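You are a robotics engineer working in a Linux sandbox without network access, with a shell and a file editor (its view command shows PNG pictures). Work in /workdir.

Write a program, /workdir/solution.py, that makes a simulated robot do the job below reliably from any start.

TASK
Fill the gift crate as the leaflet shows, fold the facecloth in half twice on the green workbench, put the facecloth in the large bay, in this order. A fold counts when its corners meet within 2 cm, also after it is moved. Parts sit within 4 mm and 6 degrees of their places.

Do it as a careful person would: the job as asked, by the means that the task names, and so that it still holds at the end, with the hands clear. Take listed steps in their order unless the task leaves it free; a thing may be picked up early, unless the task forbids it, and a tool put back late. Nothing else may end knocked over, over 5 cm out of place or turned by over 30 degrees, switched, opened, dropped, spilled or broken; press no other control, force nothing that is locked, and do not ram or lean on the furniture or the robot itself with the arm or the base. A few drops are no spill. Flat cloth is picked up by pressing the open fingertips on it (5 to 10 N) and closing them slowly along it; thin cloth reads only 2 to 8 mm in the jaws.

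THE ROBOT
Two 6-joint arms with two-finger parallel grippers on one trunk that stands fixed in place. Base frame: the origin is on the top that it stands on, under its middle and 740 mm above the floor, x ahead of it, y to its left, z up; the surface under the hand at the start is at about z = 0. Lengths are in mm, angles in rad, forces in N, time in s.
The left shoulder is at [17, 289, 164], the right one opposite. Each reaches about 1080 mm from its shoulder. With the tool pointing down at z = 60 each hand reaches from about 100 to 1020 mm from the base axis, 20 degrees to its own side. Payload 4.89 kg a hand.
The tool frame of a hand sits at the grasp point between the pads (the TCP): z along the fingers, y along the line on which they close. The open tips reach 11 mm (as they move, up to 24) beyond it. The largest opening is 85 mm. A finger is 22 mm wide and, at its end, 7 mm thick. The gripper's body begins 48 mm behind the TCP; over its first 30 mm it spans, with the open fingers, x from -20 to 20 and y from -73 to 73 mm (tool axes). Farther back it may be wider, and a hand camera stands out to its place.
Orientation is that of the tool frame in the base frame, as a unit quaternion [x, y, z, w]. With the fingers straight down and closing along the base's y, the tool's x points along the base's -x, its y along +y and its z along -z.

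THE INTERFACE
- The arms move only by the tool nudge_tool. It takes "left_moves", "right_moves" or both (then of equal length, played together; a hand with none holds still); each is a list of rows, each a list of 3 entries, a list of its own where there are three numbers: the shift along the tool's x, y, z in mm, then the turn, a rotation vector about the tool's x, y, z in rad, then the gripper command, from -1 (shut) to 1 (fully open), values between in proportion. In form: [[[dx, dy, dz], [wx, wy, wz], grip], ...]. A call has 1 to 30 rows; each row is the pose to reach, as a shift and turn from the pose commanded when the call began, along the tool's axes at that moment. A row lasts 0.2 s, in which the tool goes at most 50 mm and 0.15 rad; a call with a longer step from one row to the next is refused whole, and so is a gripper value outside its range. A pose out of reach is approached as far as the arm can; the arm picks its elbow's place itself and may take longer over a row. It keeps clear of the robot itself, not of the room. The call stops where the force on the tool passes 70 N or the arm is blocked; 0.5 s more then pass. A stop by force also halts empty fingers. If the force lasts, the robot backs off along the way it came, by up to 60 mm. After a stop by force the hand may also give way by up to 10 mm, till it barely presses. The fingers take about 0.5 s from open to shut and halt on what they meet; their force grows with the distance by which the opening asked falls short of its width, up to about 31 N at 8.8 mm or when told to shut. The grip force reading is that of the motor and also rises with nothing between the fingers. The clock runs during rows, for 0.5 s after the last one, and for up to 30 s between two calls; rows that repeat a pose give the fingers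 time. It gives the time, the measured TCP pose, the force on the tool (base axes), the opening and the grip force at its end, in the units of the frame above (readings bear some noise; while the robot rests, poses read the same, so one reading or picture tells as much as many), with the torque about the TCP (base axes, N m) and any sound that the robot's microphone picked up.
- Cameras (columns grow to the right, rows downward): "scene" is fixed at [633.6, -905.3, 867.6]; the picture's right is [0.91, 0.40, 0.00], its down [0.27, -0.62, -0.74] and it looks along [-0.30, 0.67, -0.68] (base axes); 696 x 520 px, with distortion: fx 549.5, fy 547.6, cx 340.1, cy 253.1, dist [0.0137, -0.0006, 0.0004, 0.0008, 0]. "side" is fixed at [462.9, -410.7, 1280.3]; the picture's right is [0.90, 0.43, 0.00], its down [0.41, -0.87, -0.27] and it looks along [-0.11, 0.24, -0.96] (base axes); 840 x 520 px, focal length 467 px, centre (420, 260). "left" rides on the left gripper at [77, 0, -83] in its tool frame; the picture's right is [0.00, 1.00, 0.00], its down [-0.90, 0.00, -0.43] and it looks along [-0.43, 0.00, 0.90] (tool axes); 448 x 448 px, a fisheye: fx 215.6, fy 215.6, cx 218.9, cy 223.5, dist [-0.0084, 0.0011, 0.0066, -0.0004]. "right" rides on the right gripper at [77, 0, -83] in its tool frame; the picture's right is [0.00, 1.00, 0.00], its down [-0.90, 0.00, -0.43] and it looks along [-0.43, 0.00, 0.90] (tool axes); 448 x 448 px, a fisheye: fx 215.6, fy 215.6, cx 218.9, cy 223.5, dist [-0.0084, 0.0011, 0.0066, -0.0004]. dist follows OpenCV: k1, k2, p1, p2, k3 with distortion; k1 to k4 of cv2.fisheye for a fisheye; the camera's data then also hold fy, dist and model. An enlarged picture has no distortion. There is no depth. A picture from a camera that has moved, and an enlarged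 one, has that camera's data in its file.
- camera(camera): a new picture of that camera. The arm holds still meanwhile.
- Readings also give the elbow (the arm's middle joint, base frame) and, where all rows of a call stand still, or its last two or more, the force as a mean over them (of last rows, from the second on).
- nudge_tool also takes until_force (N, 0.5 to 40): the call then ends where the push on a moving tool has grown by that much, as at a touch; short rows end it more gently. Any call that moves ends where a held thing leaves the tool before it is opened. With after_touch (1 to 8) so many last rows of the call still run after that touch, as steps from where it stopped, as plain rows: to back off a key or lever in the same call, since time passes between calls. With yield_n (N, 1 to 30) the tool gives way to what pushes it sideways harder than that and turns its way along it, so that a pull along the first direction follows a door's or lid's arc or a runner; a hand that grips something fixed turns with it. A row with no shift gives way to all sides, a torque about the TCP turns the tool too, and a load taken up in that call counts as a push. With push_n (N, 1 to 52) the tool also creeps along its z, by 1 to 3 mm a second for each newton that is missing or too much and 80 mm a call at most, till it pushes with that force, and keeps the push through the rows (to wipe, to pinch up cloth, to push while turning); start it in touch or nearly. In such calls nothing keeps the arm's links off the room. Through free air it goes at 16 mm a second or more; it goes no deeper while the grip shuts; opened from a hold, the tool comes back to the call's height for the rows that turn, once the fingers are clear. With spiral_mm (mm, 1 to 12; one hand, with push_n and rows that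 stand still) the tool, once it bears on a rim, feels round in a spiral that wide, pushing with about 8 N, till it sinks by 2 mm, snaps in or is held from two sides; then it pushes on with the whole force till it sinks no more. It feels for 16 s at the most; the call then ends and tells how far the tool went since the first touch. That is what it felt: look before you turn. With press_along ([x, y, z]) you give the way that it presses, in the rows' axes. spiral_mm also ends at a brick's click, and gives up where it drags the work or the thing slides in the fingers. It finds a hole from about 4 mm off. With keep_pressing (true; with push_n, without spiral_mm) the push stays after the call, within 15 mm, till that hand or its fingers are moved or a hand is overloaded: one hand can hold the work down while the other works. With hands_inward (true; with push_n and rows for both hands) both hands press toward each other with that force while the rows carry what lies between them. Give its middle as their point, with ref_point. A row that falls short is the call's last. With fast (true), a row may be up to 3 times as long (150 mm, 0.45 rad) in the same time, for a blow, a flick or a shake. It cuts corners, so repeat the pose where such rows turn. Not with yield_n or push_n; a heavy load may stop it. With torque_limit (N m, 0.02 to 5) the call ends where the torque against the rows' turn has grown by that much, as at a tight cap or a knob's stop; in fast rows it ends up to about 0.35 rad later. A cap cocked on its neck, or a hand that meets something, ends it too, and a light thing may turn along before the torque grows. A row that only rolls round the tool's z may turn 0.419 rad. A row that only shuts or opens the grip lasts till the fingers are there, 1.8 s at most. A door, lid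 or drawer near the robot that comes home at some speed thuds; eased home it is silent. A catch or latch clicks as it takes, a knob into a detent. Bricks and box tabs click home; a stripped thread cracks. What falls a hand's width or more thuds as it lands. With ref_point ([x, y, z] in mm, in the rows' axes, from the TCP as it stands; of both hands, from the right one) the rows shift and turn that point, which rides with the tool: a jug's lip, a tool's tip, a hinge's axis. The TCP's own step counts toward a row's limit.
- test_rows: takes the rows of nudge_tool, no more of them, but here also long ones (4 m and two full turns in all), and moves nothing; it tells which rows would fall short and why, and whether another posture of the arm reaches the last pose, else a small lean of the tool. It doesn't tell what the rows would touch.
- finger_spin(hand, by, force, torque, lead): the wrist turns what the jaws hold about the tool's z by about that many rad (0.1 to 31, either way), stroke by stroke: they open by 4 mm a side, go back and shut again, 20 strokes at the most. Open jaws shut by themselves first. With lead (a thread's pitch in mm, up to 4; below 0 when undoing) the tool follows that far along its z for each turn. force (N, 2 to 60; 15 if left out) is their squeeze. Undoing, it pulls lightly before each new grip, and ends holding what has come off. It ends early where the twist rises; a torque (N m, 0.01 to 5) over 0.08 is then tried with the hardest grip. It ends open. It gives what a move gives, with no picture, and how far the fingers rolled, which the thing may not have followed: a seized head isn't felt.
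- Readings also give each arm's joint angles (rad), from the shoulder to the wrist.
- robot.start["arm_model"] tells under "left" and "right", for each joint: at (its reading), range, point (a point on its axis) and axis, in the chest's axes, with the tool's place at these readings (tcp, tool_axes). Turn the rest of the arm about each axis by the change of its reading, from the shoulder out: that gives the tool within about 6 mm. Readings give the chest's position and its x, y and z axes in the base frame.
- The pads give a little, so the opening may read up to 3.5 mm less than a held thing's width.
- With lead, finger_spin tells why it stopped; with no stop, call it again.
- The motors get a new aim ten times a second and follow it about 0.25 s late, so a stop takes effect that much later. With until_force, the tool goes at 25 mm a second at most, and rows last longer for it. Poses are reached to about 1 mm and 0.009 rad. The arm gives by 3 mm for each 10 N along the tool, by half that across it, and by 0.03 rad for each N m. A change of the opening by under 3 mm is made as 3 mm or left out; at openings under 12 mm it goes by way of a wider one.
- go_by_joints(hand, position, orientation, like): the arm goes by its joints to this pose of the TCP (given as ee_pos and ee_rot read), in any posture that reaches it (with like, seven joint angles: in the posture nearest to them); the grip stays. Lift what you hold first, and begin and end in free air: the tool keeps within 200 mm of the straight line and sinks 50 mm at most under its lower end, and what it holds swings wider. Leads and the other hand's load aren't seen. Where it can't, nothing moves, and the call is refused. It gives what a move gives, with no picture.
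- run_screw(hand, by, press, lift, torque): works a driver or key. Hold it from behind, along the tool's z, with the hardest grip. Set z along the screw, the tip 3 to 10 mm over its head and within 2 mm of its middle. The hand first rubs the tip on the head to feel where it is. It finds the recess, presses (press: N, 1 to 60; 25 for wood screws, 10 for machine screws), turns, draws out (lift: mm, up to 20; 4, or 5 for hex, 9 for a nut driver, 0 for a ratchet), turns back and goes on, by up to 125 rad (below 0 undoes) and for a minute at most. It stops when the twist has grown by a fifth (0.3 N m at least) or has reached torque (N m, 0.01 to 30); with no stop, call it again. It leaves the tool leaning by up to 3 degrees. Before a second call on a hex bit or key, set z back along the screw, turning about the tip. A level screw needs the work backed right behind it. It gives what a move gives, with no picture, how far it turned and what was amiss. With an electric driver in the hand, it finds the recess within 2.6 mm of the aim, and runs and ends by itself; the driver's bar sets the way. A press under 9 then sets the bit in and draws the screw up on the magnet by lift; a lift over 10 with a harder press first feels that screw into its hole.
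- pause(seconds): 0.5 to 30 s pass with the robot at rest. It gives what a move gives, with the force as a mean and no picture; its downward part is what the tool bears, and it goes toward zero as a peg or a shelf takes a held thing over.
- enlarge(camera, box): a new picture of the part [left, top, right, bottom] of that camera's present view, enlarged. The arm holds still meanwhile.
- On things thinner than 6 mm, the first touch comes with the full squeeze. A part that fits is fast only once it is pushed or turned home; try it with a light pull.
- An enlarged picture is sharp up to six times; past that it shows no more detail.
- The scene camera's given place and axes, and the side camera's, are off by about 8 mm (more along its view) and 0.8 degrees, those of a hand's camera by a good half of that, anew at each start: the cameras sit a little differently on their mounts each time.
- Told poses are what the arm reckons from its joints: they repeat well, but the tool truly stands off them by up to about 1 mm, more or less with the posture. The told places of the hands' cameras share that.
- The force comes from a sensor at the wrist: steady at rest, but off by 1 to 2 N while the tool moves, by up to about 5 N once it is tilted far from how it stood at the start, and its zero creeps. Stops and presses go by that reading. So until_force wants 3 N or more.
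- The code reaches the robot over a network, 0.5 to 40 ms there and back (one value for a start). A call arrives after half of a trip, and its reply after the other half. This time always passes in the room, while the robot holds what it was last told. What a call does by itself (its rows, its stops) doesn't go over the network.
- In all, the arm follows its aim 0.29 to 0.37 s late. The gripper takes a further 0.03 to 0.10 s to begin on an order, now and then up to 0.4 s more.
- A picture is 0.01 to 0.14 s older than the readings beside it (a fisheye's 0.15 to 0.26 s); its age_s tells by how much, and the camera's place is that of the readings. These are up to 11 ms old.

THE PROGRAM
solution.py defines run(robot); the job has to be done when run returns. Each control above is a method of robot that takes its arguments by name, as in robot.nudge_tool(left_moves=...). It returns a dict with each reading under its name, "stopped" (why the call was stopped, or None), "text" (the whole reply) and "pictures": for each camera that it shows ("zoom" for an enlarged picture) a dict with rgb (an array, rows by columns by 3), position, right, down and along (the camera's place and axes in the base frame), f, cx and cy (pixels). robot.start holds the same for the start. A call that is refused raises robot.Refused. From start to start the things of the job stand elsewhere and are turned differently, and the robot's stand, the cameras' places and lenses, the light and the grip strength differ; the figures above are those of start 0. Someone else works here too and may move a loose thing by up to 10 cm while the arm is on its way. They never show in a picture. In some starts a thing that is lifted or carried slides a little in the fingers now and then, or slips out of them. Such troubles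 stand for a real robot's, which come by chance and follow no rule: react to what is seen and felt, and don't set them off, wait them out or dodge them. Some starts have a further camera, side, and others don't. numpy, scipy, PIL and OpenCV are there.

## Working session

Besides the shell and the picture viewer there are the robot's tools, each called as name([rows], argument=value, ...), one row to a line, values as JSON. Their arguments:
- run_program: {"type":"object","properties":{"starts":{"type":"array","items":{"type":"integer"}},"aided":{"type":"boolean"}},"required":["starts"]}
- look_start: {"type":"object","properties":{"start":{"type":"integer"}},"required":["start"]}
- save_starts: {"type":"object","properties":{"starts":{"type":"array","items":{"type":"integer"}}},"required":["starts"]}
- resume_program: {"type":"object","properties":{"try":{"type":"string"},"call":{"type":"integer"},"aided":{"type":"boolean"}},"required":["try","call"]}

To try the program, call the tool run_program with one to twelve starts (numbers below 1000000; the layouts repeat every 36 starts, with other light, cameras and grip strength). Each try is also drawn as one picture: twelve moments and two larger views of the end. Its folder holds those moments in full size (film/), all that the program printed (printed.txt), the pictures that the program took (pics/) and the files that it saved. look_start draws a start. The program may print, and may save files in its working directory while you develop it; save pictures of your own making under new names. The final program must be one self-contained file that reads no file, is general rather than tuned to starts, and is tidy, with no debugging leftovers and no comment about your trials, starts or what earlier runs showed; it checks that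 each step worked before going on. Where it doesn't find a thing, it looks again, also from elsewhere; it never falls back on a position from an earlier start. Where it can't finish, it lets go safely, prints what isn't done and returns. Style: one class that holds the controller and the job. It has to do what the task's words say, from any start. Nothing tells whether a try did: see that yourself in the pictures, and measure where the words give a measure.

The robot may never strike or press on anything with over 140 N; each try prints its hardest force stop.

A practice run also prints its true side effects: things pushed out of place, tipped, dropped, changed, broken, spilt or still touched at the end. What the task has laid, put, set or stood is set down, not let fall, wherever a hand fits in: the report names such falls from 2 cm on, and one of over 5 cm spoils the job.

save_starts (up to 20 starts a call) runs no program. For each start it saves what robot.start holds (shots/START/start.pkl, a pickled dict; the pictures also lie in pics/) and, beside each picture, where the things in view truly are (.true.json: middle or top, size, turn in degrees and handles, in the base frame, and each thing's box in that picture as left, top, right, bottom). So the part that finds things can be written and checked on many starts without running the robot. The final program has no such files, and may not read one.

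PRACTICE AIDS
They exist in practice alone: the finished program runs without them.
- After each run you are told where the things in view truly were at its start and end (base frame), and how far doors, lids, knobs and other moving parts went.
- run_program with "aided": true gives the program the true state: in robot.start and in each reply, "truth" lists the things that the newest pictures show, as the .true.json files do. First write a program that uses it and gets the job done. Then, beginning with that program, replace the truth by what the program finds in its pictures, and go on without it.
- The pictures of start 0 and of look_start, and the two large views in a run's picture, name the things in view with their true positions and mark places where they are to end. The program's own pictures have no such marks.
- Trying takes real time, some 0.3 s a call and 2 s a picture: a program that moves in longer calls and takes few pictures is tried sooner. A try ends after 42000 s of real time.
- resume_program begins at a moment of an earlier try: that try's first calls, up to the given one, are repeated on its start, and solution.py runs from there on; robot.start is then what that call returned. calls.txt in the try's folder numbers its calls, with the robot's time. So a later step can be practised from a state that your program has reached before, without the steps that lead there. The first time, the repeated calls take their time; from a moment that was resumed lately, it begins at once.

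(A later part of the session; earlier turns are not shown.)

```bash
cd /workdir; cat parts/35_parts.py
```

```text
    # ------------------------------------------------------------------ taking parts

    def grips(self, thing):
        """The ways to hold a part: place and axes of the tool in the part's frame, its width there, a merit."""
        kind, (x, y, z), ways = thing["kind"], np.eye(3), []
        if kind in DIVIDERS:
            length, thickness, height = DIVIDERS[kind]
            for sign in (1.0, -1.0):
                for along in (0.0, 50.0, -50.0, 92.0, -92.0) if kind == "long" else (0.0,):
                    ways.append((along * x + sign * (height - 22.0) * z, -sign * z, y, 2 * thickness, -abs(along) / 4))
                if kind == "long":
                    ways += [(along * x + sign * (thickness + 0.4) * y, -sign * y, x, 11.0, -15.0) for along in (75.0, -75.0)]
                else:
                    for depth, swing in ((14.0, 0.0), (17.0, 0.3), (17.0, -0.3), (15.0, 0.55), (15.0, -0.55)):
                        way = -sign * self.turn(swing * y) @ z
                        ways.append((sign * (height - depth / 2) * z + depth / 2 * way, way, y, 2 * thickness, -8.0))
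                    ways += [(aside * z - sign * (thickness - 0.7) * y, -sign * y, x, 2 * length, -15.0 - abs(aside) / 4) for aside in (0.0, 11.0, -11.0)]
                    ways.append((sign * (length - 20.0) * x, -sign * x, y, 2 * thickness, -15.0))
        else:
            radius, _, neck, cap_radius, height = BOTTLES[kind]
            for angle in np.arange(0.0, np.pi, np.pi / 8):
                across, tips = self.heading(angle), (height / 2 - min(height - neck - 0.5, 17.0)) * z
                ways += [(tips, -self.turn(swing * across) @ z, across, 2 * cap_radius, -20.0 * abs(swing)) for swing in (0.0, 0.4, -0.4)]
                ways.append(((18.0 - height / 2) * z, z, self.heading(angle), 2 * radius, -15.0))
            down = self.unit(-thing["axes"][2] * [1.0, 1.0, 0.0] + [1e-6, 0.0, 0.0])
            for foot, swing in itertools.product((0.25, 0.15, 0.4), (0.0, 0.3, -0.3)):
                way = self.turn(swing * z) @ down
                ways.append(((foot - 0.5) * height * z + 8.0 * way, way, np.cross(z, way), 2 * radius,
                             -15.0 - 20.0 * abs(foot - 0.25) - 10.0 * abs(swing)))
        return [{"place": tips - self.tip_reach(width) * way, "axes": np.c_[np.cross(sign * across, way), sign * across, way],
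                 "width": width, "merit": merit} for tips, way, across, width, merit in ways for sign in (1.0, -1.0)]

    def grip_pose(self, hand, thing, grip):
        return self.pose_of(hand, self.placed(thing, grip["place"]), thing["axes"] @ grip["axes"])

    def backed(self, pose, distance):
        return self.shifted(pose, -distance * self.axes(pose)[:, 2])

    def alike(self, pose, other):
        """Whether the fingers stand at the same places in two poses."""
        return np.abs(np.r_[pose[:3] - other[:3], 40.0 * (pose[3:5] - other[3:5]), 25.0 * self.wrap(pose[5] - other[5], 0.0, np.pi)]).max() < 8.0

    def lies_low(self, thing):
        return thing["kind"] in DIVIDERS and self.corners(thing)[:, 2].max() < 30.0

    def plan_pick(self, name):
        """The best hand, grip and opening for a loose part, and how much room they leave."""
        thing, best = self.things[name], {"room": -1000.0, "merit": -np.inf}
        for hand, grip in itertools.product(HANDS[::-1], self.grips(thing)):
            pose = self.grip_pose(hand, thing, grip)
            ease = (grip["merit"] - 10.0 * np.linalg.norm(pose[3:5]) - 1.5 * abs(self.twist(hand, pose))
                    - np.linalg.norm(pose[:3] - self.base(hand)) / 50.0
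                    - 8.0 * sum(self.alike(pose, other) for other in self.tried))
            if np.linalg.norm(pose[3:5]) > 0.75 or ease + 43.0 < best["merit"]:
                continue
            for spare in (10.0,) if self.lies_low(thing) else (24.0, 12.0):
                room = min(self.clearance(hand, self.backed(pose, back), grip["width"] + spare, (name,)) for back in (0.0, 40.0, 85.0))
                merit = ease + 3.0 * min(room, 8.0) + 0.3 * min(room, 30.0) + 0.4 * spare
                if merit > best["merit"]:
                    best = dict(grip, hand=hand, pose=pose, gap=grip["width"] + spare, room=room, merit=merit)
                if room > 8.0 or room < -100.0:
                    break
        return best

    def pick(self, kind):
        """Take a loose part of this kind, after setting aside what leaves no room for that. Gives the hand that holds it."""
        if not self.loose(kind):
            self.survey()
        if not self.loose(kind):
            raise RuntimeError(f"the {NAMES[kind]} was not found")
        name = max(self.loose(kind), key=lambda name: self.plan_pick(name)["merit"])
        self.make_room_to_pick([name])
        for other in sorted(self.loose(), key=lambda other: cdist(self.obstacles[other][::5], self.obstacles[name][::5]).min())[1:4]:
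            if self.plan_pick(name)["room"] < -2.0 < self.plan_pick(other)["room"]:
                self.set_down(self.lift(other), aside=True)
        if self.plan_pick(name)["room"] < -2.0:
            self.note(name, None)
            raise RuntimeError(f"there is no room to take the {NAMES[kind]}")
        return self.lift(name)

    def lift(self, name):
        """Look closely at a loose part, take it and lift it. Gives the hand that holds it."""
        plan, thing = self.plan_pick(name), self.things[name]
        hand, pose, kind = plan["hand"], plan["pose"], thing["kind"]
        self.tried.append(pose)
        level = 310.0 if kind == "long" else 250.0
        eyes = [np.r_[thing["place"][:2], level + rise] for rise in (0.0, 60.0)]
        views = self.look_from(hand, eyes, self.corners(thing), 35.0, [pose[5], pose[5] + 1.57, pose[5] - 1.57])
        for last in (False, True):
            if last:
                self.travel(hand, self.backed(self.grip_pose(hand, thing, plan), 85.0), gap=plan["gap"])
                views.append(self.look(hand, self.corners(thing), 30.0))
            if views:
                thing = self.settled(thing, views, 8.0 if last else 12.0)
                if self.fit(thing, views[-1:], 4.0, SLACK_NEAR)["support"] < 0.45:
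                    self.note(name, None)
                    self.survey()
                    raise RuntimeError(f"the {NAMES[kind]} is no longer where it was seen")
                self.note(name, thing)
        pose = self.grip_pose(hand, thing, plan)
        self.take(hand, thing, plan, pose)
        self.note(name, None)
        self.go(hand, self.shifted(self.pose(hand), UP * 25.0), step=8.0)
        self.go(hand, self.shifted(self.pose(hand), UP * 85.0), step=25.0)
        self.check_hold(hand)
        return hand

    def take(self, hand, thing, grip, pose):
        """Close in on a thing and shut the fingers on it."""
        self.go(hand, self.backed(pose, 34.0), step=25.0)
        if self.lies_low(thing):
            self.move(hand, self.backed(pose, -8.0), step=2.5, until_force=4.0)
            self.back_off(hand, 0.5)
            tips = self.backed(self.pose(hand), -self.tip_reach(grip["gap"]))[2]
            missed = tips > max(self.corners(thing)[:, 2].min(), BOARD_TOP) + 4.0
        else:
            missed = not self.move(hand, pose, step=5.0, until_force=5.0) and np.linalg.norm(self.pose(hand)[:3] - pose[:3]) > 5.0
        if missed:
            raise RuntimeError(f"the fingers met something on their way to the {NAMES[thing['kind']]}")
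        self.set_gap(hand, max(grip["width"] - 4.0, 0.0), rows=3)
        self.set_gap(hand, 0.0)
        if not grip["width"] - 4.5 < self.opening(hand) < grip["width"] + 3.0 or self.opening(hand) < 1.0:
            self.set_gap(hand, grip["gap"])
            raise RuntimeError(f"the fingers did not get the {NAMES[thing['kind']]}")
        place, axes = self.tool(hand)
        squared = self.turn(np.cross(axes.T @ thing["axes"] @ grip["axes"][:, 1], [0.0, 1.0, 0.0])) @ axes.T @ thing["axes"]
        pinch = (self.placed(thing, grip["place"]) - place) @ axes * [1.0, 0.0, 1.0]
        self.held[hand] = dict(self.thing(thing["kind"], pinch - squared @ grip["place"], squared), width=self.opening(hand))

    def back_off(self, hand, distance):
        """From a touch, back along the tool till it presses no more, and that much farther."""
        pressing = max(-np.dot(self.now[hand + "_force"], self.tool(hand)[1][:, 2]), 0.0)
        self.move(hand, self.backed(self.pose(hand), distance + min(0.03 * pressing, 1.0)))

    def check_hold(self, hand):
        held = self.held[hand]
        if self.opening(hand) < max(held["width"] - 8.0, min(0.4 * held["width"], 1.2)):
            self.held[hand] = None
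            raise RuntimeError(f"the {NAMES[held['kind']]} slipped out of the fingers")

    def carried(self, hand, pose=None):
        """The held thing in the base frame, with the tool where it is or at a pose."""
        place, axes = self.tool(hand) if pose is None else (pose[:3], self.axes(pose))
        held = self.held[hand]
        return dict(held, place=place + axes @ held["place"], axes=axes @ held["axes"])

    def note_carried(self, hand, thing):
        place, axes = self.tool(hand)
        self.held[hand].update(place=(thing["place"] - place) @ axes, axes=axes.T @ thing["axes"])

    def holding_pose(self, hand, place, axes):
        """The pose of the tool that brings its held thing to this place and these axes."""
        tool_axes = axes @ self.held[hand]["axes"].T
        return self.pose_of(hand, place - tool_axes @ self.held[hand]["place"], tool_axes)

    def let_go(self, hand, spare=14.0, back=70.0):
        self.gap[hand] = max(self.opening(hand) - 2.0, 0.0)
        self.set_gap(hand, min(self.opening(hand) + spare, FULL_GAP), rows=3)
        self.held[hand] = None
        self.go(hand, self.backed(self.pose(hand), back), step=18.0)

    def set_down(self, hand, aside=False):
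        """Put the held part down, as it is held, on the nearest free place beside the crate, or else aside in the large bay."""
        pose, crate = self.pose(hand), self.things["crate"]["place"]
        height = pose[2] - self.corners(self.carried(hand))[:, 2].min() + BOARD_TOP
        places = [crate + [x, y, 0.0] for x in np.arange(-90.0, 91.0, 30.0) for y in np.arange(-340.0, -219.0, 30.0)]
        if aside and self.held[hand]["kind"] != "long":
            places = [self.placed(self.things["crate"], [60.0, y, 0.0]) for y in (-70.0, 0.0, 70.0)]
        lows = [self.unwound(hand, self.at(place, height, pose[5] + turn, pose[3:5])) for place in places for turn in (0.0, 0.8, -0.8, 1.6)]
        low = max(lows, key=lambda low: min(self.clearance(hand, low, self.opening(hand) + 14.0), 25.0) - np.abs((low - pose) * [1, 1, 0, 0, 0, 150]).sum() / 100.0)
        self.travel(hand, self.shifted(low, UP * 100.0))
        self.go(hand, self.shifted(low, UP * 20.0), step=20.0)
        self.move(hand, self.shifted(low, -UP * (BOARD_TOP + 6.0)), step=3.0, until_force=4.0)
        thing = self.carried(hand)
        self.let_go(hand)
        self.note_loose(thing)

    # ------------------------------------------------------------------ turning a part upright

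    def plan_hand_over(self, giver):
        """Poses of both hands at which the other one can take the held part by its top."""
        taker, held, best = self.other(giver), self.held[giver], {"merit": -np.inf}
        grips = [grip for grip in self.grips(held) if grip["merit"] == 0.0]
        across = held["axes"].T[:, 1]
        if held["kind"] in BOTTLES:
            grips = sorted(grips, key=lambda grip: -abs(grip["axes"][:, 1] @ across))[:2]
        crate = self.things["crate"]["place"]
        leans = [(0.0, 0.0)] + [self.lean_to(self.heading(way), angle) for angle in (0.5, 0.8, 1.2, 1.57) for way in np.arange(8) * np.pi / 4]
        for z, x, grip, lean, yaw in itertools.product((200.0, 300.0), (40.0, -40.0), grips, leans, np.arange(8) * np.pi / 4):
            taking = self.unwound(taker, self.at(crate + [x, -40.0, z], None, yaw, lean))
            axes = self.axes(taking) @ grip["axes"].T
            giving = self.holding_pose(giver, taking[:3] - axes @ grip["place"], axes)
            ease = -z / 12.0 - sum(8.0 * (pose[3:5] @ pose[3:5]) + 2.0 * abs(self.twist(hand, pose))
                                   for hand, pose in ((giver, giving), (taker, taking)))
            if ease + 40.0 < best["merit"]:
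                continue
            room = min(self.clearance(giver, giving), self.clearance(taker, taking), self.clearance(taker, self.backed(taking, 90.0)))
            if room > 15.0:
                room = min(room, self.arms_apart({giver: giving, taker: taking}, 40.0, fingers=False))
                if room > 5.0 and min(room, 40.0) + ease > best["merit"]:
                    best = dict(grip, merit=min(room, 40.0) + ease, giving=giving, gap=grip["width"] + 30.0)
        return best

    def hand_over(self, giver):
        """Pass a part that was taken lying to the other hand, which takes it by its top."""
        taker, plan = self.other(giver), self.plan_hand_over(giver)
        if "giving" not in plan:
            raise RuntimeError("the hands cannot reach each other")
        self.park(taker)
        self.travel(giver, plan["giving"])
        self.check_hold(giver)
        self.travel(taker, self.backed(self.grip_pose(taker, self.carried(giver), plan), 110.0), gap=plan["gap"])
        self.fit_carried(giver, [self.look(hand, self.corners(self.carried(giver)), 25.0) for hand in HANDS])
        thing = self.carried(giver)
        self.take(taker, thing, plan, self.grip_pose(taker, thing, plan))
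        self.let_go(giver, 20.0, 90.0)
        self.check_hold(taker)
        self.park(giver)
        return taker

    # ------------------------------------------------------------------ seating parts

    def seating_pose(self, hand, step, way, lift=0.0):
        """The pose that holds the part at its place, or so much above it, in one of its alike ways round."""
        goal, held = self.goal(step, lift), self.held[hand]
        if step[0] in BOTTLES:
            across = self.bearing(held["axes"][1])
            axes = goal["axes"] @ self.turn(UP * ((0.0, np.pi, 0.5, np.pi - 0.5)[way] - across))
        else:
            axes = goal["axes"] @ np.diag([(1, 1, 1), (-1, -1, 1), (1, -1, -1), (-1, 1, -1)][way])
        return self.holding_pose(hand, goal["place"], axes)

    def plan_seating(self, hand, step):
        """The best way round for the held part; None if this hold allows none."""
        best = (-np.inf, None)
        for way in range(4):
            pose = self.seating_pose(hand, step, way)
            room = min(self.clearance(hand, self.shifted(pose, UP * lift), self.opening(hand) + 12.0, load=False) for lift in (0.0, 60.0, 120.0))
            merit = min(room, 6.0) - 2.0 * abs(self.twist(hand, pose)) - 3.0 * (way > 1)
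            if room > 0.5 and np.linalg.norm(pose[3:5]) < 0.8 and merit > best[0]:
                best = (merit, way)
< truncated lines 243-251 >
..., step, way, lift) for lift in (0.0, 70.0, 150.0)]
        pose = self.vantage(watcher, eyes, np.r_[self.rim(), [place + UP * 60.0] * 6], beside=beside)
        if pose is None:
            raise RuntimeError("there is no place to watch the crate from")
        if np.abs((self.pose(watcher) - pose) * [1, 1, 1, 100, 100, 100]).max() > 5.0:
            self.travel(watcher, pose, gap=FULL_GAP)

    def aligned_views(self, hand, points):
        """Close views of both hands on these points, the other hand's made to agree with this one's on the crate."""
        lookers = (hand, self.other(hand))
        wide = [self.look(looker, self.rim(), 15.0) for looker in lookers]
        crates = [self.fit(self.things["crate"], [view], 10.0, SLACK_COARSE) for view in wide]
        if min(crate["support"] for crate in crates) < 0.5:
            crates[1] = self.find_crate(wide[1:])
            crates[0] = self.fit(crates[1], wide[:1], 10.0, SLACK_COARSE)
            if min(crate["support"] for crate in crates) < 0.4:
                self.go(hand, self.shifted(self.pose(hand), UP * 100.0))
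                self.park(hand)
                self.find_crate_again(self.other(hand))
                raise RuntimeError("the crate is no longer where it was seen")
        self.note("crate", crates[0])
        views = [self.look(looker, points, 12.0 + np.ptp(points, axis=0).max() / 14) for looker in lookers]
        swing = crates[0]["axes"] @ crates[1]["axes"].T
        shift = crates[0]["place"] - swing @ crates[1]["place"]
        views[1].update(place=shift + swing @ views[1]["place"], axes=swing @ views[1]["axes"],
                        tool=(shift + swing @ views[1]["tool"][0], swing @ views[1]["tool"][1]))
        return views

    def fit_carried(self, hand, views):
        """Find the held part in views. Between the pads it can only slide and swing."""
        thing, (place, axes) = self.carried(hand), self.tool(hand)
        slack = (8.0, 3.0, 8.0, 0.001, 0.2, 0.01 if thing["kind"] == "long" else 0.001)

        def merit(fit):
            return fit["support"] - min(np.abs(self.corners(fit) - self.corners(thing)).max() / 200.0, 0.25)

        fits = [self.fit(thing, views, 6.0, slack, frame=axes)]
        if fits[0]["support"] < 0.7:
            for sag, swing in itertools.product((0.0, 9.0), (0.0, 0.15, -0.15, 0.35, -0.35)):
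                swung = self.turn(swing * axes[:, 1])
                guess = dict(thing, place=place + swung @ (thing["place"] - place) - sag * UP, axes=swung @ thing["axes"])
                fits.append(self.fit(guess, views, 12.0, slack, frame=axes))
        best = max(fits, key=merit)
        best = max((self.fit(guess, views, 3.0, slack, frame=axes) for guess in (best, self.slid(best, views))), key=merit)
        if merit(best) > 0.27:
            self.note_carried(hand, best)
        return merit(best) > 0.27

    def measure_carried(self, hand):
        """See how the held part stands to the crate."""
        self.check_hold(hand)
        if not self.fit_carried(hand, self.aligned_views(hand, self.corners(self.carried(hand)))):
            raise RuntimeError(f"the {NAMES[self.held[hand]['kind']]} cannot be made out in the fingers")

    def seat(self, hand, step, way):
        """Line the held part up over its place, lower it to the crate's floor and let go."""
        kind, low = step[0], CRATE_RIM - CRATE_FLOOR + 4.0
        self.travel(hand, self.seating_pose(hand, step, way, 100.0 if kind in BOTTLES else 62.0))
        self.post_watcher(hand, step, way)
        self.measure_carried(hand)
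        for attempt in range(4):
            for _ in range(3):
                goal = self.seating_pose(hand, step, way, low)
                self.go(hand, self.at(goal, max(goal[2] + 3.0, self.pose(hand)[2] - 5.0), goal[5], goal[3:5]), goal, step=15.0)
                if kind in BOTTLES and not attempt:
                    break
                self.go_exactly(hand, goal)
                self.measure_carried(hand)
                goal = self.seating_pose(hand, step, way, low)
                if np.abs(self.corners(self.carried(hand, goal)) - self.corners(self.carried(hand))).max() < 2.0:
                    break
            self.go_exactly(hand, goal)
            if self.lower(hand, step, way):
                break
            self.withdraw(hand, step, way)
        else:
            raise RuntimeError(f"the {NAMES[kind]} does not go into its place")
        self.let_go(hand, 12.0, 100.0)

    def lower(self, hand, step, way):
        """Lower the part, a divider feeling for its slots; True if it comes to the crate's floor."""
        floor, across = self.seating_pose(hand, step, way)[2], self.tool(hand)[1][:, 1]
        unloaded = across @ self.now[hand + "_torque"]

        def sink(level, force, step):
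            pose = self.pose(hand)
            return self.move(hand, self.at(pose, level, pose[5], pose[3:5]), step=step, until_force=force)

        for radius in (1.5, 1.5, 2.0, 2.0, 2.5, None) if step[0] in DIVIDERS else ():
            free = sink(floor + SLOT_TOP - CRATE_FLOOR - 4.5, 3.5, 1.2)
            if free and abs(across @ self.now[hand + "_torque"] - unloaded) < 0.12:
                break
            if radius is None:
                return False
            self.rub(hand, radius, 0.0 if free else 1.2, radius / 100.0 * (step[0] == "long"))
        sink(floor - 5.0, 6.0, 2.5)
        return self.pose(hand)[2] < floor + (8.0 if step[0] == "long" else 4.0)

    def rub(self, hand, radius, press, swing):
        """Press lightly and go round, then to and fro about the vertical: what finds its slot drops in and stays."""
        pose = self.shifted(self.pose(hand), -press * UP)
        path = [self.shifted(pose, radius * min(1.0, angle / 4.0 + 0.2) * self.heading(angle)) for angle in np.linspace(0.0, 10.0, 16)]
        path += [pose + [0.0, 0.0, 0.0, 0.0, 0.0, swing * np.sin(angle)] for angle in np.linspace(0.0, 2 * np.pi, 11 if swing else 1)]
        self.move(hand, *path, pose)

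    def withdraw(self, hand, step, way):
        """Set a part level that has not gone home, so that it does not jam, and lift it out."""
        self.measure_carried(hand)
        levels = np.sort(self.corners(self.carried(hand))[:, 2])
        lift = levels[3] - CRATE_FLOOR if step[0] in DIVIDERS else 0.0
        level, pose = self.seating_pose(hand, step, way, lift), self.pose(hand)
        self.go(hand, self.at(pose, max(level[2], pose[2]), pose[5], level[3:5]), step=4.0)
        pose = self.pose(hand)
        self.go(hand, self.at(pose, self.seating_pose(hand, step, way, CRATE_RIM + 5.0)[2], pose[5], pose[3:5]), step=8.0)
        self.measure_carried(hand)

    def in_place(self, hand, step):
        """Whether a part that has been let go is seen at its place."""
        goal = dict(self.goal(step), **{"hidden below": CRATE_RIM - 2.0})
        views = self.aligned_views(hand, self.corners(goal))
        goal.update(self.goal(step))
        thing = self.fit(goal, views, 5.0, SLACK_NEAR)
        top = UP * (goal["place"][2] - CRATE_FLOOR - self.things["crate"]["place"][2])
        return thing["support"] > 0.3 and np.abs(self.placed(thing, top) - self.placed(goal, top)).max() < 3.5

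    def bring(self, step, afresh):
        """Get a part into a hand that can hold it over its place; afresh, what is held is first set down. Gives that hand and its way round."""
        for hand in [hand for hand in HANDS if self.held[hand] and (afresh or self.held[hand]["kind"] != step[0])]:
            self.set_down(hand)
        hand = next((hand for hand in HANDS if self.held[hand]), None) or self.pick(step[0])
        if self.plan_seating(hand, step) is None:
            hand = self.hand_over(hand)
        way = self.plan_seating(hand, step)
        if way is None:
            raise RuntimeError(f"the {NAMES[step[0]]} cannot be held over its place")
        return hand, way

    def fill(self, step):
        """Get one part into its place. If it slips out of the fingers over the crate, it may have dropped into that."""
        self.tried, seating = [], None
        for attempt in range(12):
            try:
                if seating is None or self.held[seating]:
                    seating = None
                    seating, way = self.bring(step, attempt % 3 == 2)
                    self.seat(seating, step, way)
                hand, seating = seating, None
                if not self.in_place(hand, step):
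                    raise RuntimeError(f"the {NAMES[step[0]]} is not seen in its place")
                self.seated.append(step)
                self.note("crate", self.things["crate"])
                return
            except RuntimeError as trouble:
                self.recover(trouble)
        raise RuntimeError(f"the {NAMES[step[0]]} is not in its place")

    def recover(self, trouble):
        """After a step that went wrong: see what the hands still hold, and lift them clear."""
        print("Trying again:", trouble)
        for hand in HANDS:
            try:
                if self.held[hand]:
                    self.check_hold(hand)
            except RuntimeError:
                pass
            pose = self.pose(hand)
            if pose[2] < 170.0:
                self.move(hand, self.backed(pose, 40.0), self.at(self.backed(pose, 40.0), 200.0, pose[5], pose[3:5]), step=20.0)

    # ------------------------------------------------------------------ the leaflet

    def make_room(self, poses, hands=HANDS):
        """If the leaflet stands in the way of the arms at these poses, one of the hands slides it to the left."""
        leaflet, cloud = self.things["leaflet"], self.obstacles["leaflet"]
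        arms = np.concatenate([self.arm_spheres(hand, pose, 50.0) for hand, pose in poses])
        shifts = sorted(itertools.product((0.0, 25.0, -25.0), np.arange(0.0, 260.0, 20.0), [0.0]), key=lambda shift: 2.0 * abs(shift[0]) + shift[1])
        for shift in (shift for shift in shifts if (cdist(arms[:, :3], cloud + shift) - arms[:, 3:]).min() > (14.0 if any(shift) else 0.0)):
            if not any(shift) or self.slide_leaflet(self.spot(leaflet) + shift, hands):
                return

    def make_room_to_pick(self, names):
        leaflet, rooms = self.things["leaflet"], [self.plan_pick(name)["room"] for name in names]
        self.note("leaflet", None)
        plans = [self.plan_pick(name) for name in names] if min(rooms, default=9.0) < 8.0 else []
        self.note("leaflet", leaflet)
        if any(room < min(plan["room"], 8.0) - 2.0 for room, plan in zip(rooms, plans)):
            self.make_room([(plan["hand"], self.backed(plan["pose"], back)) for plan in plans if "pose" in plan for back in (0.0, 85.0)])

    def spot(self, thing):
        """Where a standing thing is on the bench and how it is turned."""
        return np.r_[thing["place"][:2], self.bearing(thing["axes"][:, 0])]

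    def note_leaflet(self, spot):
        leaflet = self.things["leaflet"]
        self.note("leaflet", dict(leaflet, place=np.r_[spot[:2], leaflet["place"][2]], axes=self.turn(UP * spot[2])))
        return self.things["leaflet"]

    def leaflet_way(self, goal):
        """Spots that lead the leaflet to a goal while its foot keeps off all things and off the board beside the crate; None if there are none."""
        start = self.spot(self.things["leaflet"])
        others = [cloud[cloud[:, 2] < 45.0] for name, cloud in self.obstacles.items() if name != "leaflet"]
        others += [self.rings([(0.0, 76.0)]) + self.base(hand) * [1.0, 1.0, 0.0] for hand in HANDS]
        others = np.concatenate(others + [self.things["crate"]["place"] + np.linspace([-135.0, -150.0, 0.0], [-135.0, -410.0, 0.0], 14)])

        def room(spot):
            local = (others - [*spot[:2], 0.0]) @ self.turn(UP * spot[2])
            return (np.abs(local[:, :2] - [6.0, 0.0]) - [LEAFLET_FACE[0][0], LEAFLET_HALF]).max(axis=1).min()

        wanted = min(room(start), room(self.leaflet_home), 8.0) - 2.0
        for via in ((start + goal) / 2, np.r_[goal[0], start[1], goal[2]], np.r_[start[0], goal[1], start[2]]):
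            if all(room(spot) > wanted for end in (start, goal) for spot in np.linspace(via, end, 4)):
                return [start, via, goal]
        return None

    def slide_plans(self, way, hands):
        """Hands that can lead the leaflet along a way by its top edge, with their poses; the easiest first."""
        (front, foot), (back, top) = LEAFLET_FACE
        down = self.unit([front - back, 0.0, foot - top])
        normal, plans = np.cross(down, [0.0, 1.0, 0.0]), []
        for hand, y, swing, sign in itertools.product(hands, np.arange(-180.0, 181.0, 45.0), (0.0, 0.5, -0.5), (1.0, -1.0)):
            along = self.turn(swing * normal) @ down
            grip = {"place": np.array([back, y, top]) + 24.0 * (down - along), "axes": np.c_[np.cross(sign * normal, along), sign * normal, along]}
            poses, room = [], np.inf
            for spot in way[::-1]:
                poses.insert(0, self.grip_pose(hand, self.note_leaflet(spot), grip))
                room = min(room, *(self.clearance(hand, self.backed(poses[0], distance), only_arm=True) for distance in (0.0, 80.0)))
            merit = (min(room, 22.0) - abs(y) / 60.0 - 4.0 * abs(swing) - max(abs(self.twist(hand, pose)) for pose in poses)
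                     - max(np.linalg.norm(poses[0][:3] - self.base(hand)) - 450.0, 0.0) / 50.0)
            if room > 8.0 and np.ptp(poses, axis=0)[5] < np.pi:
                plans.append((merit, hand, poses))
        return [plan[1:] for plan in sorted(plans, key=lambda plan: -plan[0])]

    def slide_leaflet(self, goal, hands=HANDS):
        """Take the leaflet by its top edge and slide it over the bench to a spot. False if that cannot be done."""
        way = self.leaflet_way(goal)
        for hand, poses in self.slide_plans(way, hands)[:8] if way else ():
            self.park(self.other(hand))
            if self.plan_way(hand, self.backed(poses[0], 80.0), FULL_GAP)[0] < 2.0:
                continue
            self.travel(hand, self.backed(poses[0], 80.0), gap=50.0)
            self.go(hand, poses[0], step=15.0)
            self.set_gap(hand, 0.0, rows=6)
            if self.move(hand, *(self.shifted(pose, UP * 1.5) for pose in poses), poses[-1], step=10.0):
                self.note_leaflet(goal)
            self.set_gap(hand, 40.0, rows=3)
            self.go(hand, self.backed(self.pose(hand), 80.0), step=20.0)
            self.measure_leaflet(hand)
            return True
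        return False

    def leaflet_is_at(self, spot):
        return np.abs((self.spot(self.things["leaflet"]) - spot) / [22.0, 22.0, 0.15]).max() < 1.0

    def return_leaflet(self):
        for attempt in range(4):
            if self.leaflet_home is None or self.leaflet_is_at(self.leaflet_home):
                return
            if attempt == 3 or not self.slide_leaflet(self.leaflet_home):
                raise RuntimeError("the leaflet is not back at its place")
```

```bash
cd /workdir; n=$(grep -n "SOUND" runs/055_start38/log.txt | head -1 | cut -d: -f1); sed -n "$((n-6)),$((n+42))p" runs/055_start38/log.txt | cut -c1-230
```

```text
         shut [401.3, -291.4, 45.7, -0.0, -0.01, -1.57] 3.9 [-1.7, 0.4, 0.5]
         shut [401.3, -291.4, 45.7, -0.0, -0.01, -1.57] 3.9 [-1.6, 0.9, 0.3]
      = right
    = right
  > seat call 91 t 148.8 right ['short', -97.0, -75.0, 0.0] 1
     STOP 92  the held thing left the tool; the commanded pose  [403.3, -187.2, 155.2, -0.02, -0.01, -0.9] [0.3, 0.3, -0.2]
SOUND 92 heard: thud
PRINT Trying again: the right arm was stopped: stopped in row 7 (right hand): the held thing left the tool; the commanded pose is now the measured one
  > in_place call 93 t 151.8 right ['short', -97.0, -75.0, 0.0]
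     note v34 crate crate@[517.9, -33.2, -0.0] z[-0.0, 0.003, 1.0] yaw-12.8 sup0.96 TRUE [515.0, -31.0, 20.0] yaw 78.0 tilt 0
    = False
PRINT Trying again: the short divider is not seen in its place
  > pick call 97 t 151.8 short
     note v36 leaflet leaflet@[186.8, 24.6, -0.0] z[0.0, 0.0, 1.0] yaw-9.7 sup0.66 TRUE [189.0, 25.0, 133.0] yaw 81.0 tilt 0
    > lift call 97 t 151.8 short 1
       note v37 short 1 short@[471.8, -289.1, 26.3] z[-0.058, -0.089, 0.994] yaw90.7 sup0.66 TRUE [469.0, -290.0, 26.0] yaw 90.0 tilt 8
       note v38 short 1 short@[468.7, -292.4, 25.9] z[0.125, 0.01, 0.992] yaw90.5 sup0.68 TRUE [469.0, -290.0, 26.0] yaw 90.0 tilt 8
      > take call 101 t 158.6 right short@[468.7, -292.4, 25.9] z[0.125, 0.01, 0.992] yaw90.5 sup0.68 .. [471.22, -292.23, 45.79, -0.01, 0.13, -1.56]
         shut [471.3, -292.2, 46.5, -0.01, 0.12, -1.56] 3.9 [2.6, 0.0, 0.3]
         shut [471.3, -292.2, 46.5, -0.01, 0.12, -1.56] 3.9 [2.9, 0.1, 0.4]
      = right
    = right
  > seat call 107 t 167.3 right ['short', -97.0, -75.0, 0.0] 1
     note v40 crate crate@[516.8, -32.7, 1.3] z[0.003, 0.002, 1.0] yaw-12.7 sup0.96 TRUE [515.0, -31.0, 20.0] yaw 78.0 tilt 0
     carried v42 short@[404.8, -85.6, 87.4] z[0.014, 0.001, 1.0] yaw167.1 sup0.73 moved [-1.86, -0.88, 2.94] gap 3.9 TRUE [404.0, -84.0, 85.0] yaw 167.0 tilt 1
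     note v44 crate crate@[517.1, -32.8, 1.4] z[0.004, 0.002, 1.0] yaw-12.8 sup0.95 TRUE [515.0, -31.0, 20.0] yaw 78.0 tilt 0
     carried v46 short@[406.7, -84.6, 63.5] z[-0.002, -0.0, 1.0] yaw167.1 sup0.82 moved [0.78, -0.17, -0.4] gap 3.9 TRUE [406.0, -83.0, 61.0] yaw 167.0 tilt 0
    > lower call 124 t 180.3 right ['short', -97.0, -75.0, 0.0] 1 [407.5, -83.6, 82.6, -0.0, -0.01, -0.22] [-0.03, 0.03, -0.01]
       STOP 125  the force on the tool changed by as much as was a [407.8, -83.4, 78.7, -0.0, -0.01, -0.22] [0.5, 0.3, 1.4]
      > rub call 125 t 182.0 right 1.5 1.2 0.0 [407.8, -83.4, 78.7, -0.0, -0.01, -0.22] [-0.03, 0.11, 0.0]
       STOP 127  the force on the tool changed by as much as was a [407.7, -83.2, 75.2, -0.0, -0.01, -0.22] [0.5, 0.4, 0.9]
      > rub call 127 t 187.7 right 1.5 1.2 0.0 [407.7, -83.2, 75.2, -0.0, -0.01, -0.22] [-0.1, 0.07, -0.02]
       STOP 130  the force on the tool changed by as much as was a [408.5, -83.3, 43.4, -0.0, -0.01, -0.22] [0.6, 0.8, 1.8]
      = True
  > in_place call 132 t 199.7 right ['short', -97.0, -75.0, 0.0]
     note v48 crate crate@[517.7, -32.0, 1.8] z[0.004, 0.002, 1.0] yaw-12.9 sup0.95 TRUE [516.0, -30.0, 20.0] yaw 78.0 tilt 0
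    = True
   note v50 crate crate@[517.7, -32.0, 1.8] z[0.004, 0.002, 1.0] yaw-12.9 sup0.95 TRUE [516.0, -30.0, 20.0] yaw 78.0 tilt 0
> fill call 136 t 199.7 ['short', -97.0, -25.0, 0.0]
  > pick call 136 t 199.7 short
     note v50 leaflet leaflet@[186.8, 24.6, -0.0] z[0.0, 0.0, 1.0] yaw-9.7 sup0.66 TRUE [189.0, 25.0, 133.0] yaw 81.0 tilt 0
    > lift call 136 t 199.7 short 2
       note v51 short 2 short@[534.5, -292.2, 22.0] z[-0.0, 0.0, 1.0] yaw89.7 sup0.95 TRUE [533.0, -290.0, 26.0] yaw 90.0 tilt 0
       note v52 short 2 short@[534.3, -291.4, 27.1] z[-0.014, -0.058, 0.998] yaw90.0 sup0.91 TRUE [533.0, -290.0, 26.0] yaw 90.0 tilt 0
      > take call 140 t 205.9 right short@[534.3, -291.4, 27.1] z[-0.014, -0.058, 0.998] yaw90.0 sup0.91 .. [534.03, -292.5, 47.06, 0.06, -0.01, 1.57]
         shut [533.8, -292.7, 46.8, 0.06, -0.01, 1.57] 3.9 [-2.1, 0.6, 0.5]
         shut [533.8, -292.7, 46.8, 0.06, -0.01, 1.57] 3.9 [-2.4, 0.6, 0.6]
      = right
    = right
```

```bash
cd /workdir; n=$(grep -n "PRINT Trying" runs/055_start28/log.txt | head -1 | cut -d: -f1); sed -n "$((n-6)),$((n+48))p" runs/055_start28/log.txt | cut -c1-210
```

```text
         shut [549.1, -183.8, 45.7, 0.0, -0.0, 0.0] 4.1 [-0.6, 2.1, 0.6]
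         shut [549.1, -183.9, 45.7, 0.0, -0.0, 0.0] 4.1 [-0.9, 2.3, 0.5]
      = right
    = right
  > seat call 60 t 114.3 right ['long', -72.0, 0.0, 1.57] 1
     STOP 61  the held thing left the tool; the commanded pose  [467.7, -10.3, 103.7, 0.01, -0.0, 1.56] [-0.5, -0.3, -0.3]
PRINT Trying again: the right arm was stopped: stopped in row 14 (right hand): the held thing left the tool; the commanded pose is now the measured one
  > in_place call 62 t 119.7 right ['long', -72.0, 0.0, 1.57]
     note v23 crate crate@[539.3, -10.9, 0.1] z[0.002, 0.0, 1.0] yaw-0.2 sup0.97 TRUE [540.0, -10.0, 20.0] yaw 90.0 tilt 0
    = True
   note v25 crate crate@[539.3, -10.9, 0.1] z[0.002, 0.0, 1.0] yaw-0.2 sup0.97 TRUE [540.0, -10.0, 20.0] yaw 90.0 tilt 0
> fill call 66 t 119.7 ['short', -97.0, -75.0, 0.0]
  > pick call 66 t 119.7 short
     note v25 leaflet leaflet@[223.3, 11.5, -0.0] z[0.0, 0.0, 1.0] yaw-10.7 sup0.75 TRUE [228.0, 11.0, 133.0] yaw 80.0 tilt 0
    > lift call 66 t 119.7 short 1
       note v26 short 1 short@[517.1, -241.7, 18.0] z[-0.0, -0.0, 1.0] yaw89.8 sup0.83 TRUE [517.0, -241.0, 26.0] yaw 90.0 tilt 0
       note v27 short 1 short@[517.8, -240.6, 22.9] z[-0.019, -0.02, 1.0] yaw89.5 sup0.95 TRUE [517.0, -241.0, 26.0] yaw 90.0 tilt 0
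      > take call 70 t 123.2 right short@[517.8, -240.6, 22.9] z[-0.019, -0.02, 1.0] yaw89.5 sup0.95 .. [517.4, -241.01, 42.88, 0.02, -0.02, 1.56]
         shut [517.4, -240.9, 42.8, 0.02, -0.02, 1.56] 4.1 [-2.7, 0.6, 0.4]
         shut [517.4, -240.9, 42.8, 0.02, -0.02, 1.56] 4.1 [-2.8, 0.4, 0.5]
      = right
    = right
  > seat call 76 t 131.7 right ['short', -97.0, -75.0, 0.0] 0
     note v29 crate crate@[539.7, -11.2, 0.1] z[0.001, 0.0, 1.0] yaw-0.3 sup0.96 TRUE [540.0, -10.0, 20.0] yaw 90.0 tilt 0
     carried v31 short@[442.4, -87.1, 89.8] z[0.025, -0.004, 1.0] yaw-0.1 sup0.67 moved [-0.48, -1.84, 4.58] gap 4.1 TRUE [443.0, -86.0, 88.0] yaw 0.0 tilt 1
     note v33 crate crate@[539.6, -11.4, 0.0] z[0.001, -0.0, 1.0] yaw-0.3 sup0.95 TRUE [540.0, -10.0, 20.0] yaw 90.0 tilt 0
     carried v35 short@[442.8, -86.6, 62.2] z[-0.002, -0.002, 1.0] yaw-0.7 sup0.70 moved [0.29, -0.01, -0.38] gap 4.1 TRUE [444.0, -85.0, 61.0] yaw -1.0 tilt 0
    > lower call 93 t 147.0 right ['short', -97.0, -75.0, 0.0] 0 [443.2, -84.0, 78.8, 0.0, -0.02, -0.0] [-0.06, -0.09, 0.0]
       STOP 94  the force on the tool changed by as much as was a [443.4, -83.9, 75.2, 0.0, -0.02, -0.0] [0.3, 0.1, 0.2]
      > rub call 94 t 148.7 right 1.5 1.2 0.0 [443.4, -83.9, 75.2, 0.0, -0.02, -0.0] [-0.03, 0.08, 0.02]
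      > rub call 96 t 154.9 right 1.5 0.0 0.0 [442.6, -83.9, 66.1, 0.0, -0.02, -0.0] [-0.07, 0.03, 0.03]
       STOP 99  the force on the tool changed by as much as was a [442.7, -83.8, 39.7, 0.0, -0.02, -0.0] [-0.1, 0.0, 0.7]
      = True
  > in_place call 101 t 166.5 right ['short', -97.0, -75.0, 0.0]
     note v37 crate crate@[539.6, -10.6, -0.1] z[0.002, -0.0, 1.0] yaw-0.4 sup0.95 TRUE [540.0, -10.0, 20.0] yaw 90.0 tilt 0
    = True
   note v39 crate crate@[539.6, -10.6, -0.1] z[0.002, -0.0, 1.0] yaw-0.4 sup0.95 TRUE [540.0, -10.0, 20.0] yaw 90.0 tilt 0
> fill call 105 t 166.5 ['short', -97.0, -25.0, 0.0]
  > pick call 105 t 166.5 short
     note v39 leaflet leaflet@[223.3, 11.5, -0.0] z[0.0, 0.0, 1.0] yaw-10.7 sup0.75 TRUE [228.0, 11.0, 133.0] yaw 80.0 tilt 0
    > lift call 105 t 166.5 short 2
       note v40 short 2 short@[451.2, -244.5, 22.0] z[0.0, 0.0, 1.0] yaw89.7 sup0.93 TRUE [451.0, -241.0, 26.0] yaw 90.0 tilt 0
       note v41 short 2 short@[451.3, -243.7, 28.9] z[0.022, -0.034, 0.999] yaw89.5 sup0.88 TRUE [451.0, -241.0, 26.0] yaw 90.0 tilt 0
      > take call 109 t 172.0 right short@[451.3, -243.7, 28.9] z[0.022, -0.034, 0.999] yaw89.5 sup0.88 .. [451.73, -244.39, 48.87, 0.03, 0.02, 1.56]
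         shut [451.9, -244.1, 49.1, 0.03, 0.02, 1.57] 4.1 [0.4, -0.3, 0.7]
         shut [451.8, -244.1, 49.1, 0.03, 0.02, 1.57] 4.1 [0.9, -0.5, 0.9]
      = right
    = right
  > seat call 115 t 180.1 right ['short', -97.0, -25.0, 0.0] 0
     note v43 crate crate@[539.2, -10.4, 0.1] z[0.002, -0.001, 1.0] yaw-0.4 sup0.95 TRUE [540.0, -10.0, 20.0] yaw 90.0 tilt 0
     carried v45 short@[446.3, -36.8, 82.6] z[0.052, 0.002, 0.999] yaw-0.6 sup0.50 moved [2.84, -1.83, -2.32] gap 4.1 TRUE [447.0, -36.0, 82.0] yaw -1.0 tilt 2
     note v47 crate crate@[539.5, -10.8, -0.1] z[0.001, -0.001, 1.0] yaw-0.4 sup0.95 TRUE [540.0, -10.0, 20.0] yaw 90.0 tilt 0
     carried v49 short@[442.3, -34.1, 62.2] z[-0.02, -0.004, 1.0] yaw-0.6 sup0.53 moved [0.1, 0.09, 0.69] gap 4.1 TRUE [443.0, -33.0, 61.0] yaw -1.0 tilt 1
    > lower call 132 t 192.3 right ['short', -97.0, -25.0, 0.0] 0 [439.4, -33.4, 84.0, -0.0, -0.02, -0.01] [-0.19, 0.06, 0.01]
       STOP 134  the force on the tool changed by as much as was a [439.3, -33.5, 46.0, -0.0, -0.02, -0.01] [0.0, 0.3, 1.3]
```

```bash
cd /workdir; n=$(grep -n "PRINT Trying again: the fingers met" runs/055_start38/log.txt | head -1 | cut -d: -f1); sed -n "$((n-16)),$((n+22))p" runs/055_start38/log.txt | cut -c1-220; echo; echo; n=$(grep -n "PRINT Trying again: the fingers met" runs/055_start28/log.txt | head -1 | cut -d: -f1); sed -n "$((n-12)),$((n+16))p" runs/055_start28/log.txt | cut -c1-220; grep -h "STOP" runs/055_start{28,38}/log.txt | tail -50 | cut -c1-150 | awk 'NR%3==0'
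```

```text
      = True
  > in_place call 206 t 287.4 right ['short', -97.0, 25.0, 0.0]
     note v76 crate crate@[515.3, -31.3, 1.2] z[0.006, 0.001, 1.0] yaw-13.0 sup0.94 TRUE [515.0, -29.0, 20.0] yaw 77.0 tilt 0
    = True
   note v78 crate crate@[515.3, -31.3, 1.2] z[0.006, 0.001, 1.0] yaw-13.0 sup0.94 TRUE [515.0, -29.0, 20.0] yaw 77.0 tilt 0
> fill call 210 t 287.4 ['short', -97.0, 75.0, 0.0]
  > pick call 210 t 287.4 short
    > survey call 210 t 287.4
      > add_parts call 216 t 297.0 ['..', '..', '..']
         note v81 short 0 short@[431.7, -271.8, 10.0] z[0.156, -0.988, -0.0] yaw9.0 sup0.79 TRUE [432.0, -272.0, 10.0] yaw 9.0 tilt 90
     note v81 leaflet leaflet@[186.8, 24.6, -0.0] z[0.0, 0.0, 1.0] yaw-9.7 sup0.66 TRUE [189.0, 25.0, 133.0] yaw 81.0 tilt 0
    > lift call 216 t 297.0 short 0
       note v82 short 0 short@[432.3, -273.3, 6.1] z[0.151, -0.989, -0.0] yaw8.7 sup0.90 TRUE [432.0, -272.0, 10.0] yaw 9.0 tilt 90
       note v83 short 0 short@[432.3, -273.5, 10.1] z[0.146, -0.989, -0.0] yaw8.4 sup0.96 TRUE [432.0, -272.0, 10.0] yaw 9.0 tilt 90
      > take call 220 t 309.4 right short@[432.3, -273.5, 10.1] z[0.146, -0.989, -0.0] yaw8.4 sup0.96 .. [432.27, -273.51, 30.44, 0.0, 0.0, -1.42]
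         STOP 222  the force on the tool changed by as much as was a [432.0, -273.5, 35.9, 0.0, 0.0, -1.43] [-0.1, 0.6, 1.6]
PRINT Trying again: the fingers met something on their way to the short divider
  > pick call 224 t 317.2 short
     note v83 leaflet leaflet@[186.8, 24.6, -0.0] z[0.0, 0.0, 1.0] yaw-9.7 sup0.66 TRUE [189.0, 25.0, 133.0] yaw 81.0 tilt 0
    > lift call 224 t 317.2 short 0
       note v84 short 0 short@[433.1, -273.9, 10.0] z[0.147, -0.989, 0.0] yaw8.4 sup0.91 TRUE [432.0, -272.0, 10.0] yaw 9.0 tilt 90
       note v85 short 0 short@[432.6, -273.8, 9.9] z[0.147, -0.989, -0.0] yaw8.5 sup0.96 TRUE [432.0, -272.0, 10.0] yaw 9.0 tilt 90
      > take call 228 t 320.4 right short@[432.6, -273.8, 9.9] z[0.147, -0.989, -0.0] yaw8.5 sup0.96 .. [434.21, -284.65, 30.25, 0.0, 0.0, -1.42]
         STOP 230  the force on the tool changed by as much as was a [434.9, -284.4, 35.9, 0.0, 0.01, -1.43] [-0.3, 0.5, 1.7]
PRINT Trying again: the fingers met something on their way to the short divider
  > pick call 232 t 328.3 short
     note v85 leaflet leaflet@[186.8, 24.6, -0.0] z[0.0, 0.0, 1.0] yaw-9.7 sup0.66 TRUE [189.0, 25.0, 133.0] yaw 81.0 tilt 0
    > lift call 232 t 328.3 short 0
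       note v86 short 0 short@[433.3, -273.4, 6.1] z[0.149, -0.989, -0.0] yaw8.6 sup0.93 TRUE [432.0, -272.0, 10.0] yaw 9.0 tilt 90
       note v87 short 0 short@[432.2, -273.8, 10.0] z[0.149, -0.989, -0.0] yaw8.6 sup0.92 TRUE [432.0, -272.0, 10.0] yaw 9.0 tilt 90
      > take call 236 t 331.6 right short@[432.2, -273.8, 10.0] z[0.149, -0.989, -0.0] yaw8.6 sup0.92 .. [430.55, -262.91, 30.4, 0.0, 0.0, -1.42]
         STOP 238  the force on the tool changed by as much as was a [430.7, -262.9, 35.8, 0.01, 0.01, -1.42] [0.6, 0.6, 1.4]
PRINT Trying again: the fingers met something on their way to the short divider
  > pick call 240 t 339.6 short
     note v87 leaflet leaflet@[186.8, 24.6, -0.0] z[0.0, 0.0, 1.0] yaw-9.7 sup0.66 TRUE [189.0, 25.0, 133.0] yaw 81.0 tilt 0
    > lift call 240 t 339.6 short 0
       note v88 short 0 short@[433.7, -273.7, 10.0] z[0.146, -0.989, 0.0] yaw8.4 sup0.93 TRUE [432.0, -272.0, 10.0] yaw 9.0 tilt 90
       note v89 short 0 short@[432.6, -273.8, 10.0] z[0.148, -0.989, -0.0] yaw8.5 sup0.90 TRUE [432.0, -272.0, 10.0] yaw 9.0 tilt 90
      > take call 244 t 342.8 right short@[432.6, -273.8, 10.0] z[0.148, -0.989, -0.0] yaw8.5 sup0.90 .. [432.55, -273.85, 30.32, 0.0, 0.0, -1.42]


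   note v73 crate crate@[537.5, -10.8, -0.4] z[0.004, -0.002, 1.0] yaw-0.5 sup0.94 TRUE [539.0, -9.0, 20.0] yaw 90.0 tilt 0
> fill call 194 t 263.1 ['short', -97.0, 75.0, 0.0]
  > pick call 194 t 263.1 short
    > survey call 194 t 263.1
      > add_parts call 200 t 271.1 ['..', '..', '..']
         note v76 short 0 short@[569.7, -195.2, 6.0] z[0.958, 0.287, -0.0] yaw106.7 sup0.83 TRUE [571.0, -195.0, 10.0] yaw 107.0 tilt 90
     note v76 leaflet leaflet@[223.3, 11.5, -0.0] z[0.0, 0.0, 1.0] yaw-10.7 sup0.75
    > lift call 200 t 271.1 short 0
       note v77 short 0 short@[570.5, -196.2, 6.0] z[0.957, 0.292, 0.0] yaw107.0 sup0.94 TRUE [571.0, -195.0, 10.0] yaw 107.0 tilt 90
       note v78 short 0 short@[570.6, -196.4, 10.0] z[0.957, 0.292, -0.0] yaw107.0 sup0.97 TRUE [571.0, -195.0, 10.0] yaw 107.0 tilt 90
      > take call 204 t 281.4 right short@[570.6, -196.4, 10.0] z[0.957, 0.292, -0.0] yaw107.0 sup0.97 .. [560.09, -199.58, 30.33, -0.0, 0.0, 0.3]
         STOP 206  the force on the tool changed by as much as was a [560.3, -199.5, 35.8, 0.0, 0.0, 0.3] [-0.1, 0.2, 0.8]
PRINT Trying again: the fingers met something on their way to the short divider
  > pick call 209 t 290.5 short
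     note v78 leaflet leaflet@[223.3, 11.5, -0.0] z[0.0, 0.0, 1.0] yaw-10.7 sup0.75 TRUE [228.0, 11.0, 133.0] yaw 80.0 tilt 0
    > lift call 209 t 290.5 short 0
       note v79 short 0 short@[569.8, -196.5, 10.0] z[0.957, 0.291, -0.0] yaw106.9 sup0.94 TRUE [571.0, -195.0, 10.0] yaw 107.0 tilt 90
       note v80 short 0 short@[569.9, -196.5, 10.0] z[0.957, 0.291, -0.0] yaw106.9 sup0.97 TRUE [571.0, -195.0, 10.0] yaw 107.0 tilt 90
      > take call 213 t 294.0 right short@[569.9, -196.5, 10.0] z[0.957, 0.291, -0.0] yaw106.9 sup0.97 .. [569.86, -196.48, 30.35, -0.0, 0.0, 0.3]
         STOP 215  the force on the tool changed by as much as was a [569.7, -196.4, 35.8, 0.0, 0.0, 0.3] [-0.3, 0.7, 1.6]
PRINT Trying again: the fingers met something on their way to the short divider
  > pick call 217 t 301.9 short
     note v80 leaflet leaflet@[223.3, 11.5, -0.0] z[0.0, 0.0, 1.0] yaw-10.7 sup0.75 TRUE [228.0, 11.0, 133.0] yaw 80.0 tilt 0
    > lift call 217 t 301.9 short 0
       note v81 short 0 short@[569.5, -196.2, 10.0] z[0.956, 0.292, -0.0] yaw107.0 sup0.94 TRUE [571.0, -195.0, 10.0] yaw 107.0 tilt 90
       note v82 short 0 short@[569.9, -196.5, 10.1] z[0.957, 0.292, -0.0] yaw107.0 sup0.94 TRUE [571.0, -195.0, 10.0] yaw 107.0 tilt 90
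      > take call 221 t 305.6 right short@[569.9, -196.5, 10.1] z[0.957, 0.292, -0.0] yaw107.0 sup0.94 .. [559.36, -199.72, 30.46, -0.0, 0.0, 0.3]
         STOP 223  the force on the tool changed by as much as was a [559.6, -199.8, 35.9, 0.0, -0.0, 0.3] [0.5, 1.2, 1.6]
PRINT Trying again: the fingers met something on their way to the short divider
       STOP 99  the force on the tool changed by as much as was a [442.7, -83.8, 39.7, 0.0, -0.02, -0.0] [-0.1, 0.0, 0.7]
       STOP 185  the force on the tool changed by as much as was a [442.5, 17.1, 73.5, -0.0, 0.01, -0.01] [-0.3, 0.2, 0.8]
         STOP 215  the force on the tool changed by as much as was a [569.7, -196.4, 35.8, 0.0, 0.0, 0.3] [-0.3, 0.7, 1.6]
         STOP 239  the force on the tool changed by as much as was a [580.5, -193.5, 35.5, -0.01, -0.0, 0.29] [-0.6, 1.0, 1.0]
         STOP 263  the force on the tool changed by as much as was a [580.9, -192.5, 34.2, 0.0, 0.0, 0.29] [-0.2, 0.7, 0.1]
         STOP 287  the force on the tool changed by as much as was a [580.6, -193.3, 35.1, -0.02, 0.04, 0.3] [-0.8, 0.6, 1.8]
 STOP 318  the force on the tool changed by as much as was a [418.7, 266.5, 50.1, 0.15, 0.02, 1.76] [-1.2, -1.0, 4.4]
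 STOP 336  the force on the tool changed by as much as was a [628.8, 380.9, 24.7, 0.0, -0.0, -2.23] [-0.2, -0.3, 2.0]
 STOP 381  the force on the tool changed by as much as was a [611.7, 307.4, 30.1, -0.12, 0.37, -2.12] [-0.2, 0.9, 1.2]
       STOP 75  the force on the tool changed by as much as was a [445.4, -14.0, 42.9, -0.0, -0.01, 1.35] [0.3, 1.3, 1.0]
       STOP 127  the force on the tool changed by as much as was a [407.7, -83.2, 75.2, -0.0, -0.01, -0.22] [0.5, 0.4, 0.9]
       STOP 167  the force on the tool changed by as much as was a [413.6, -32.3, 43.8, -0.01, -0.05, -0.22] [1.2, 0.3, 1.0]
         STOP 222  the force on the tool changed by as much as was a [432.0, -273.5, 35.9, 0.0, 0.0, -1.43] [-0.1, 0.6, 1.6]
         STOP 246  the force on the tool changed by as much as was a [432.8, -273.9, 35.8, 0.0, 0.0, -1.42] [0.0, 0.1, 1.8]
         STOP 270  the force on the tool changed by as much as was a [433.6, -275.3, 35.9, 0.02, 0.0, -1.42] [0.0, 0.8, 0.3]
         STOP 294  the force on the tool changed by as much as was a [432.7, -273.3, 35.8, 0.0, -0.0, -1.42] [0.3, 0.7, 1.5]
```

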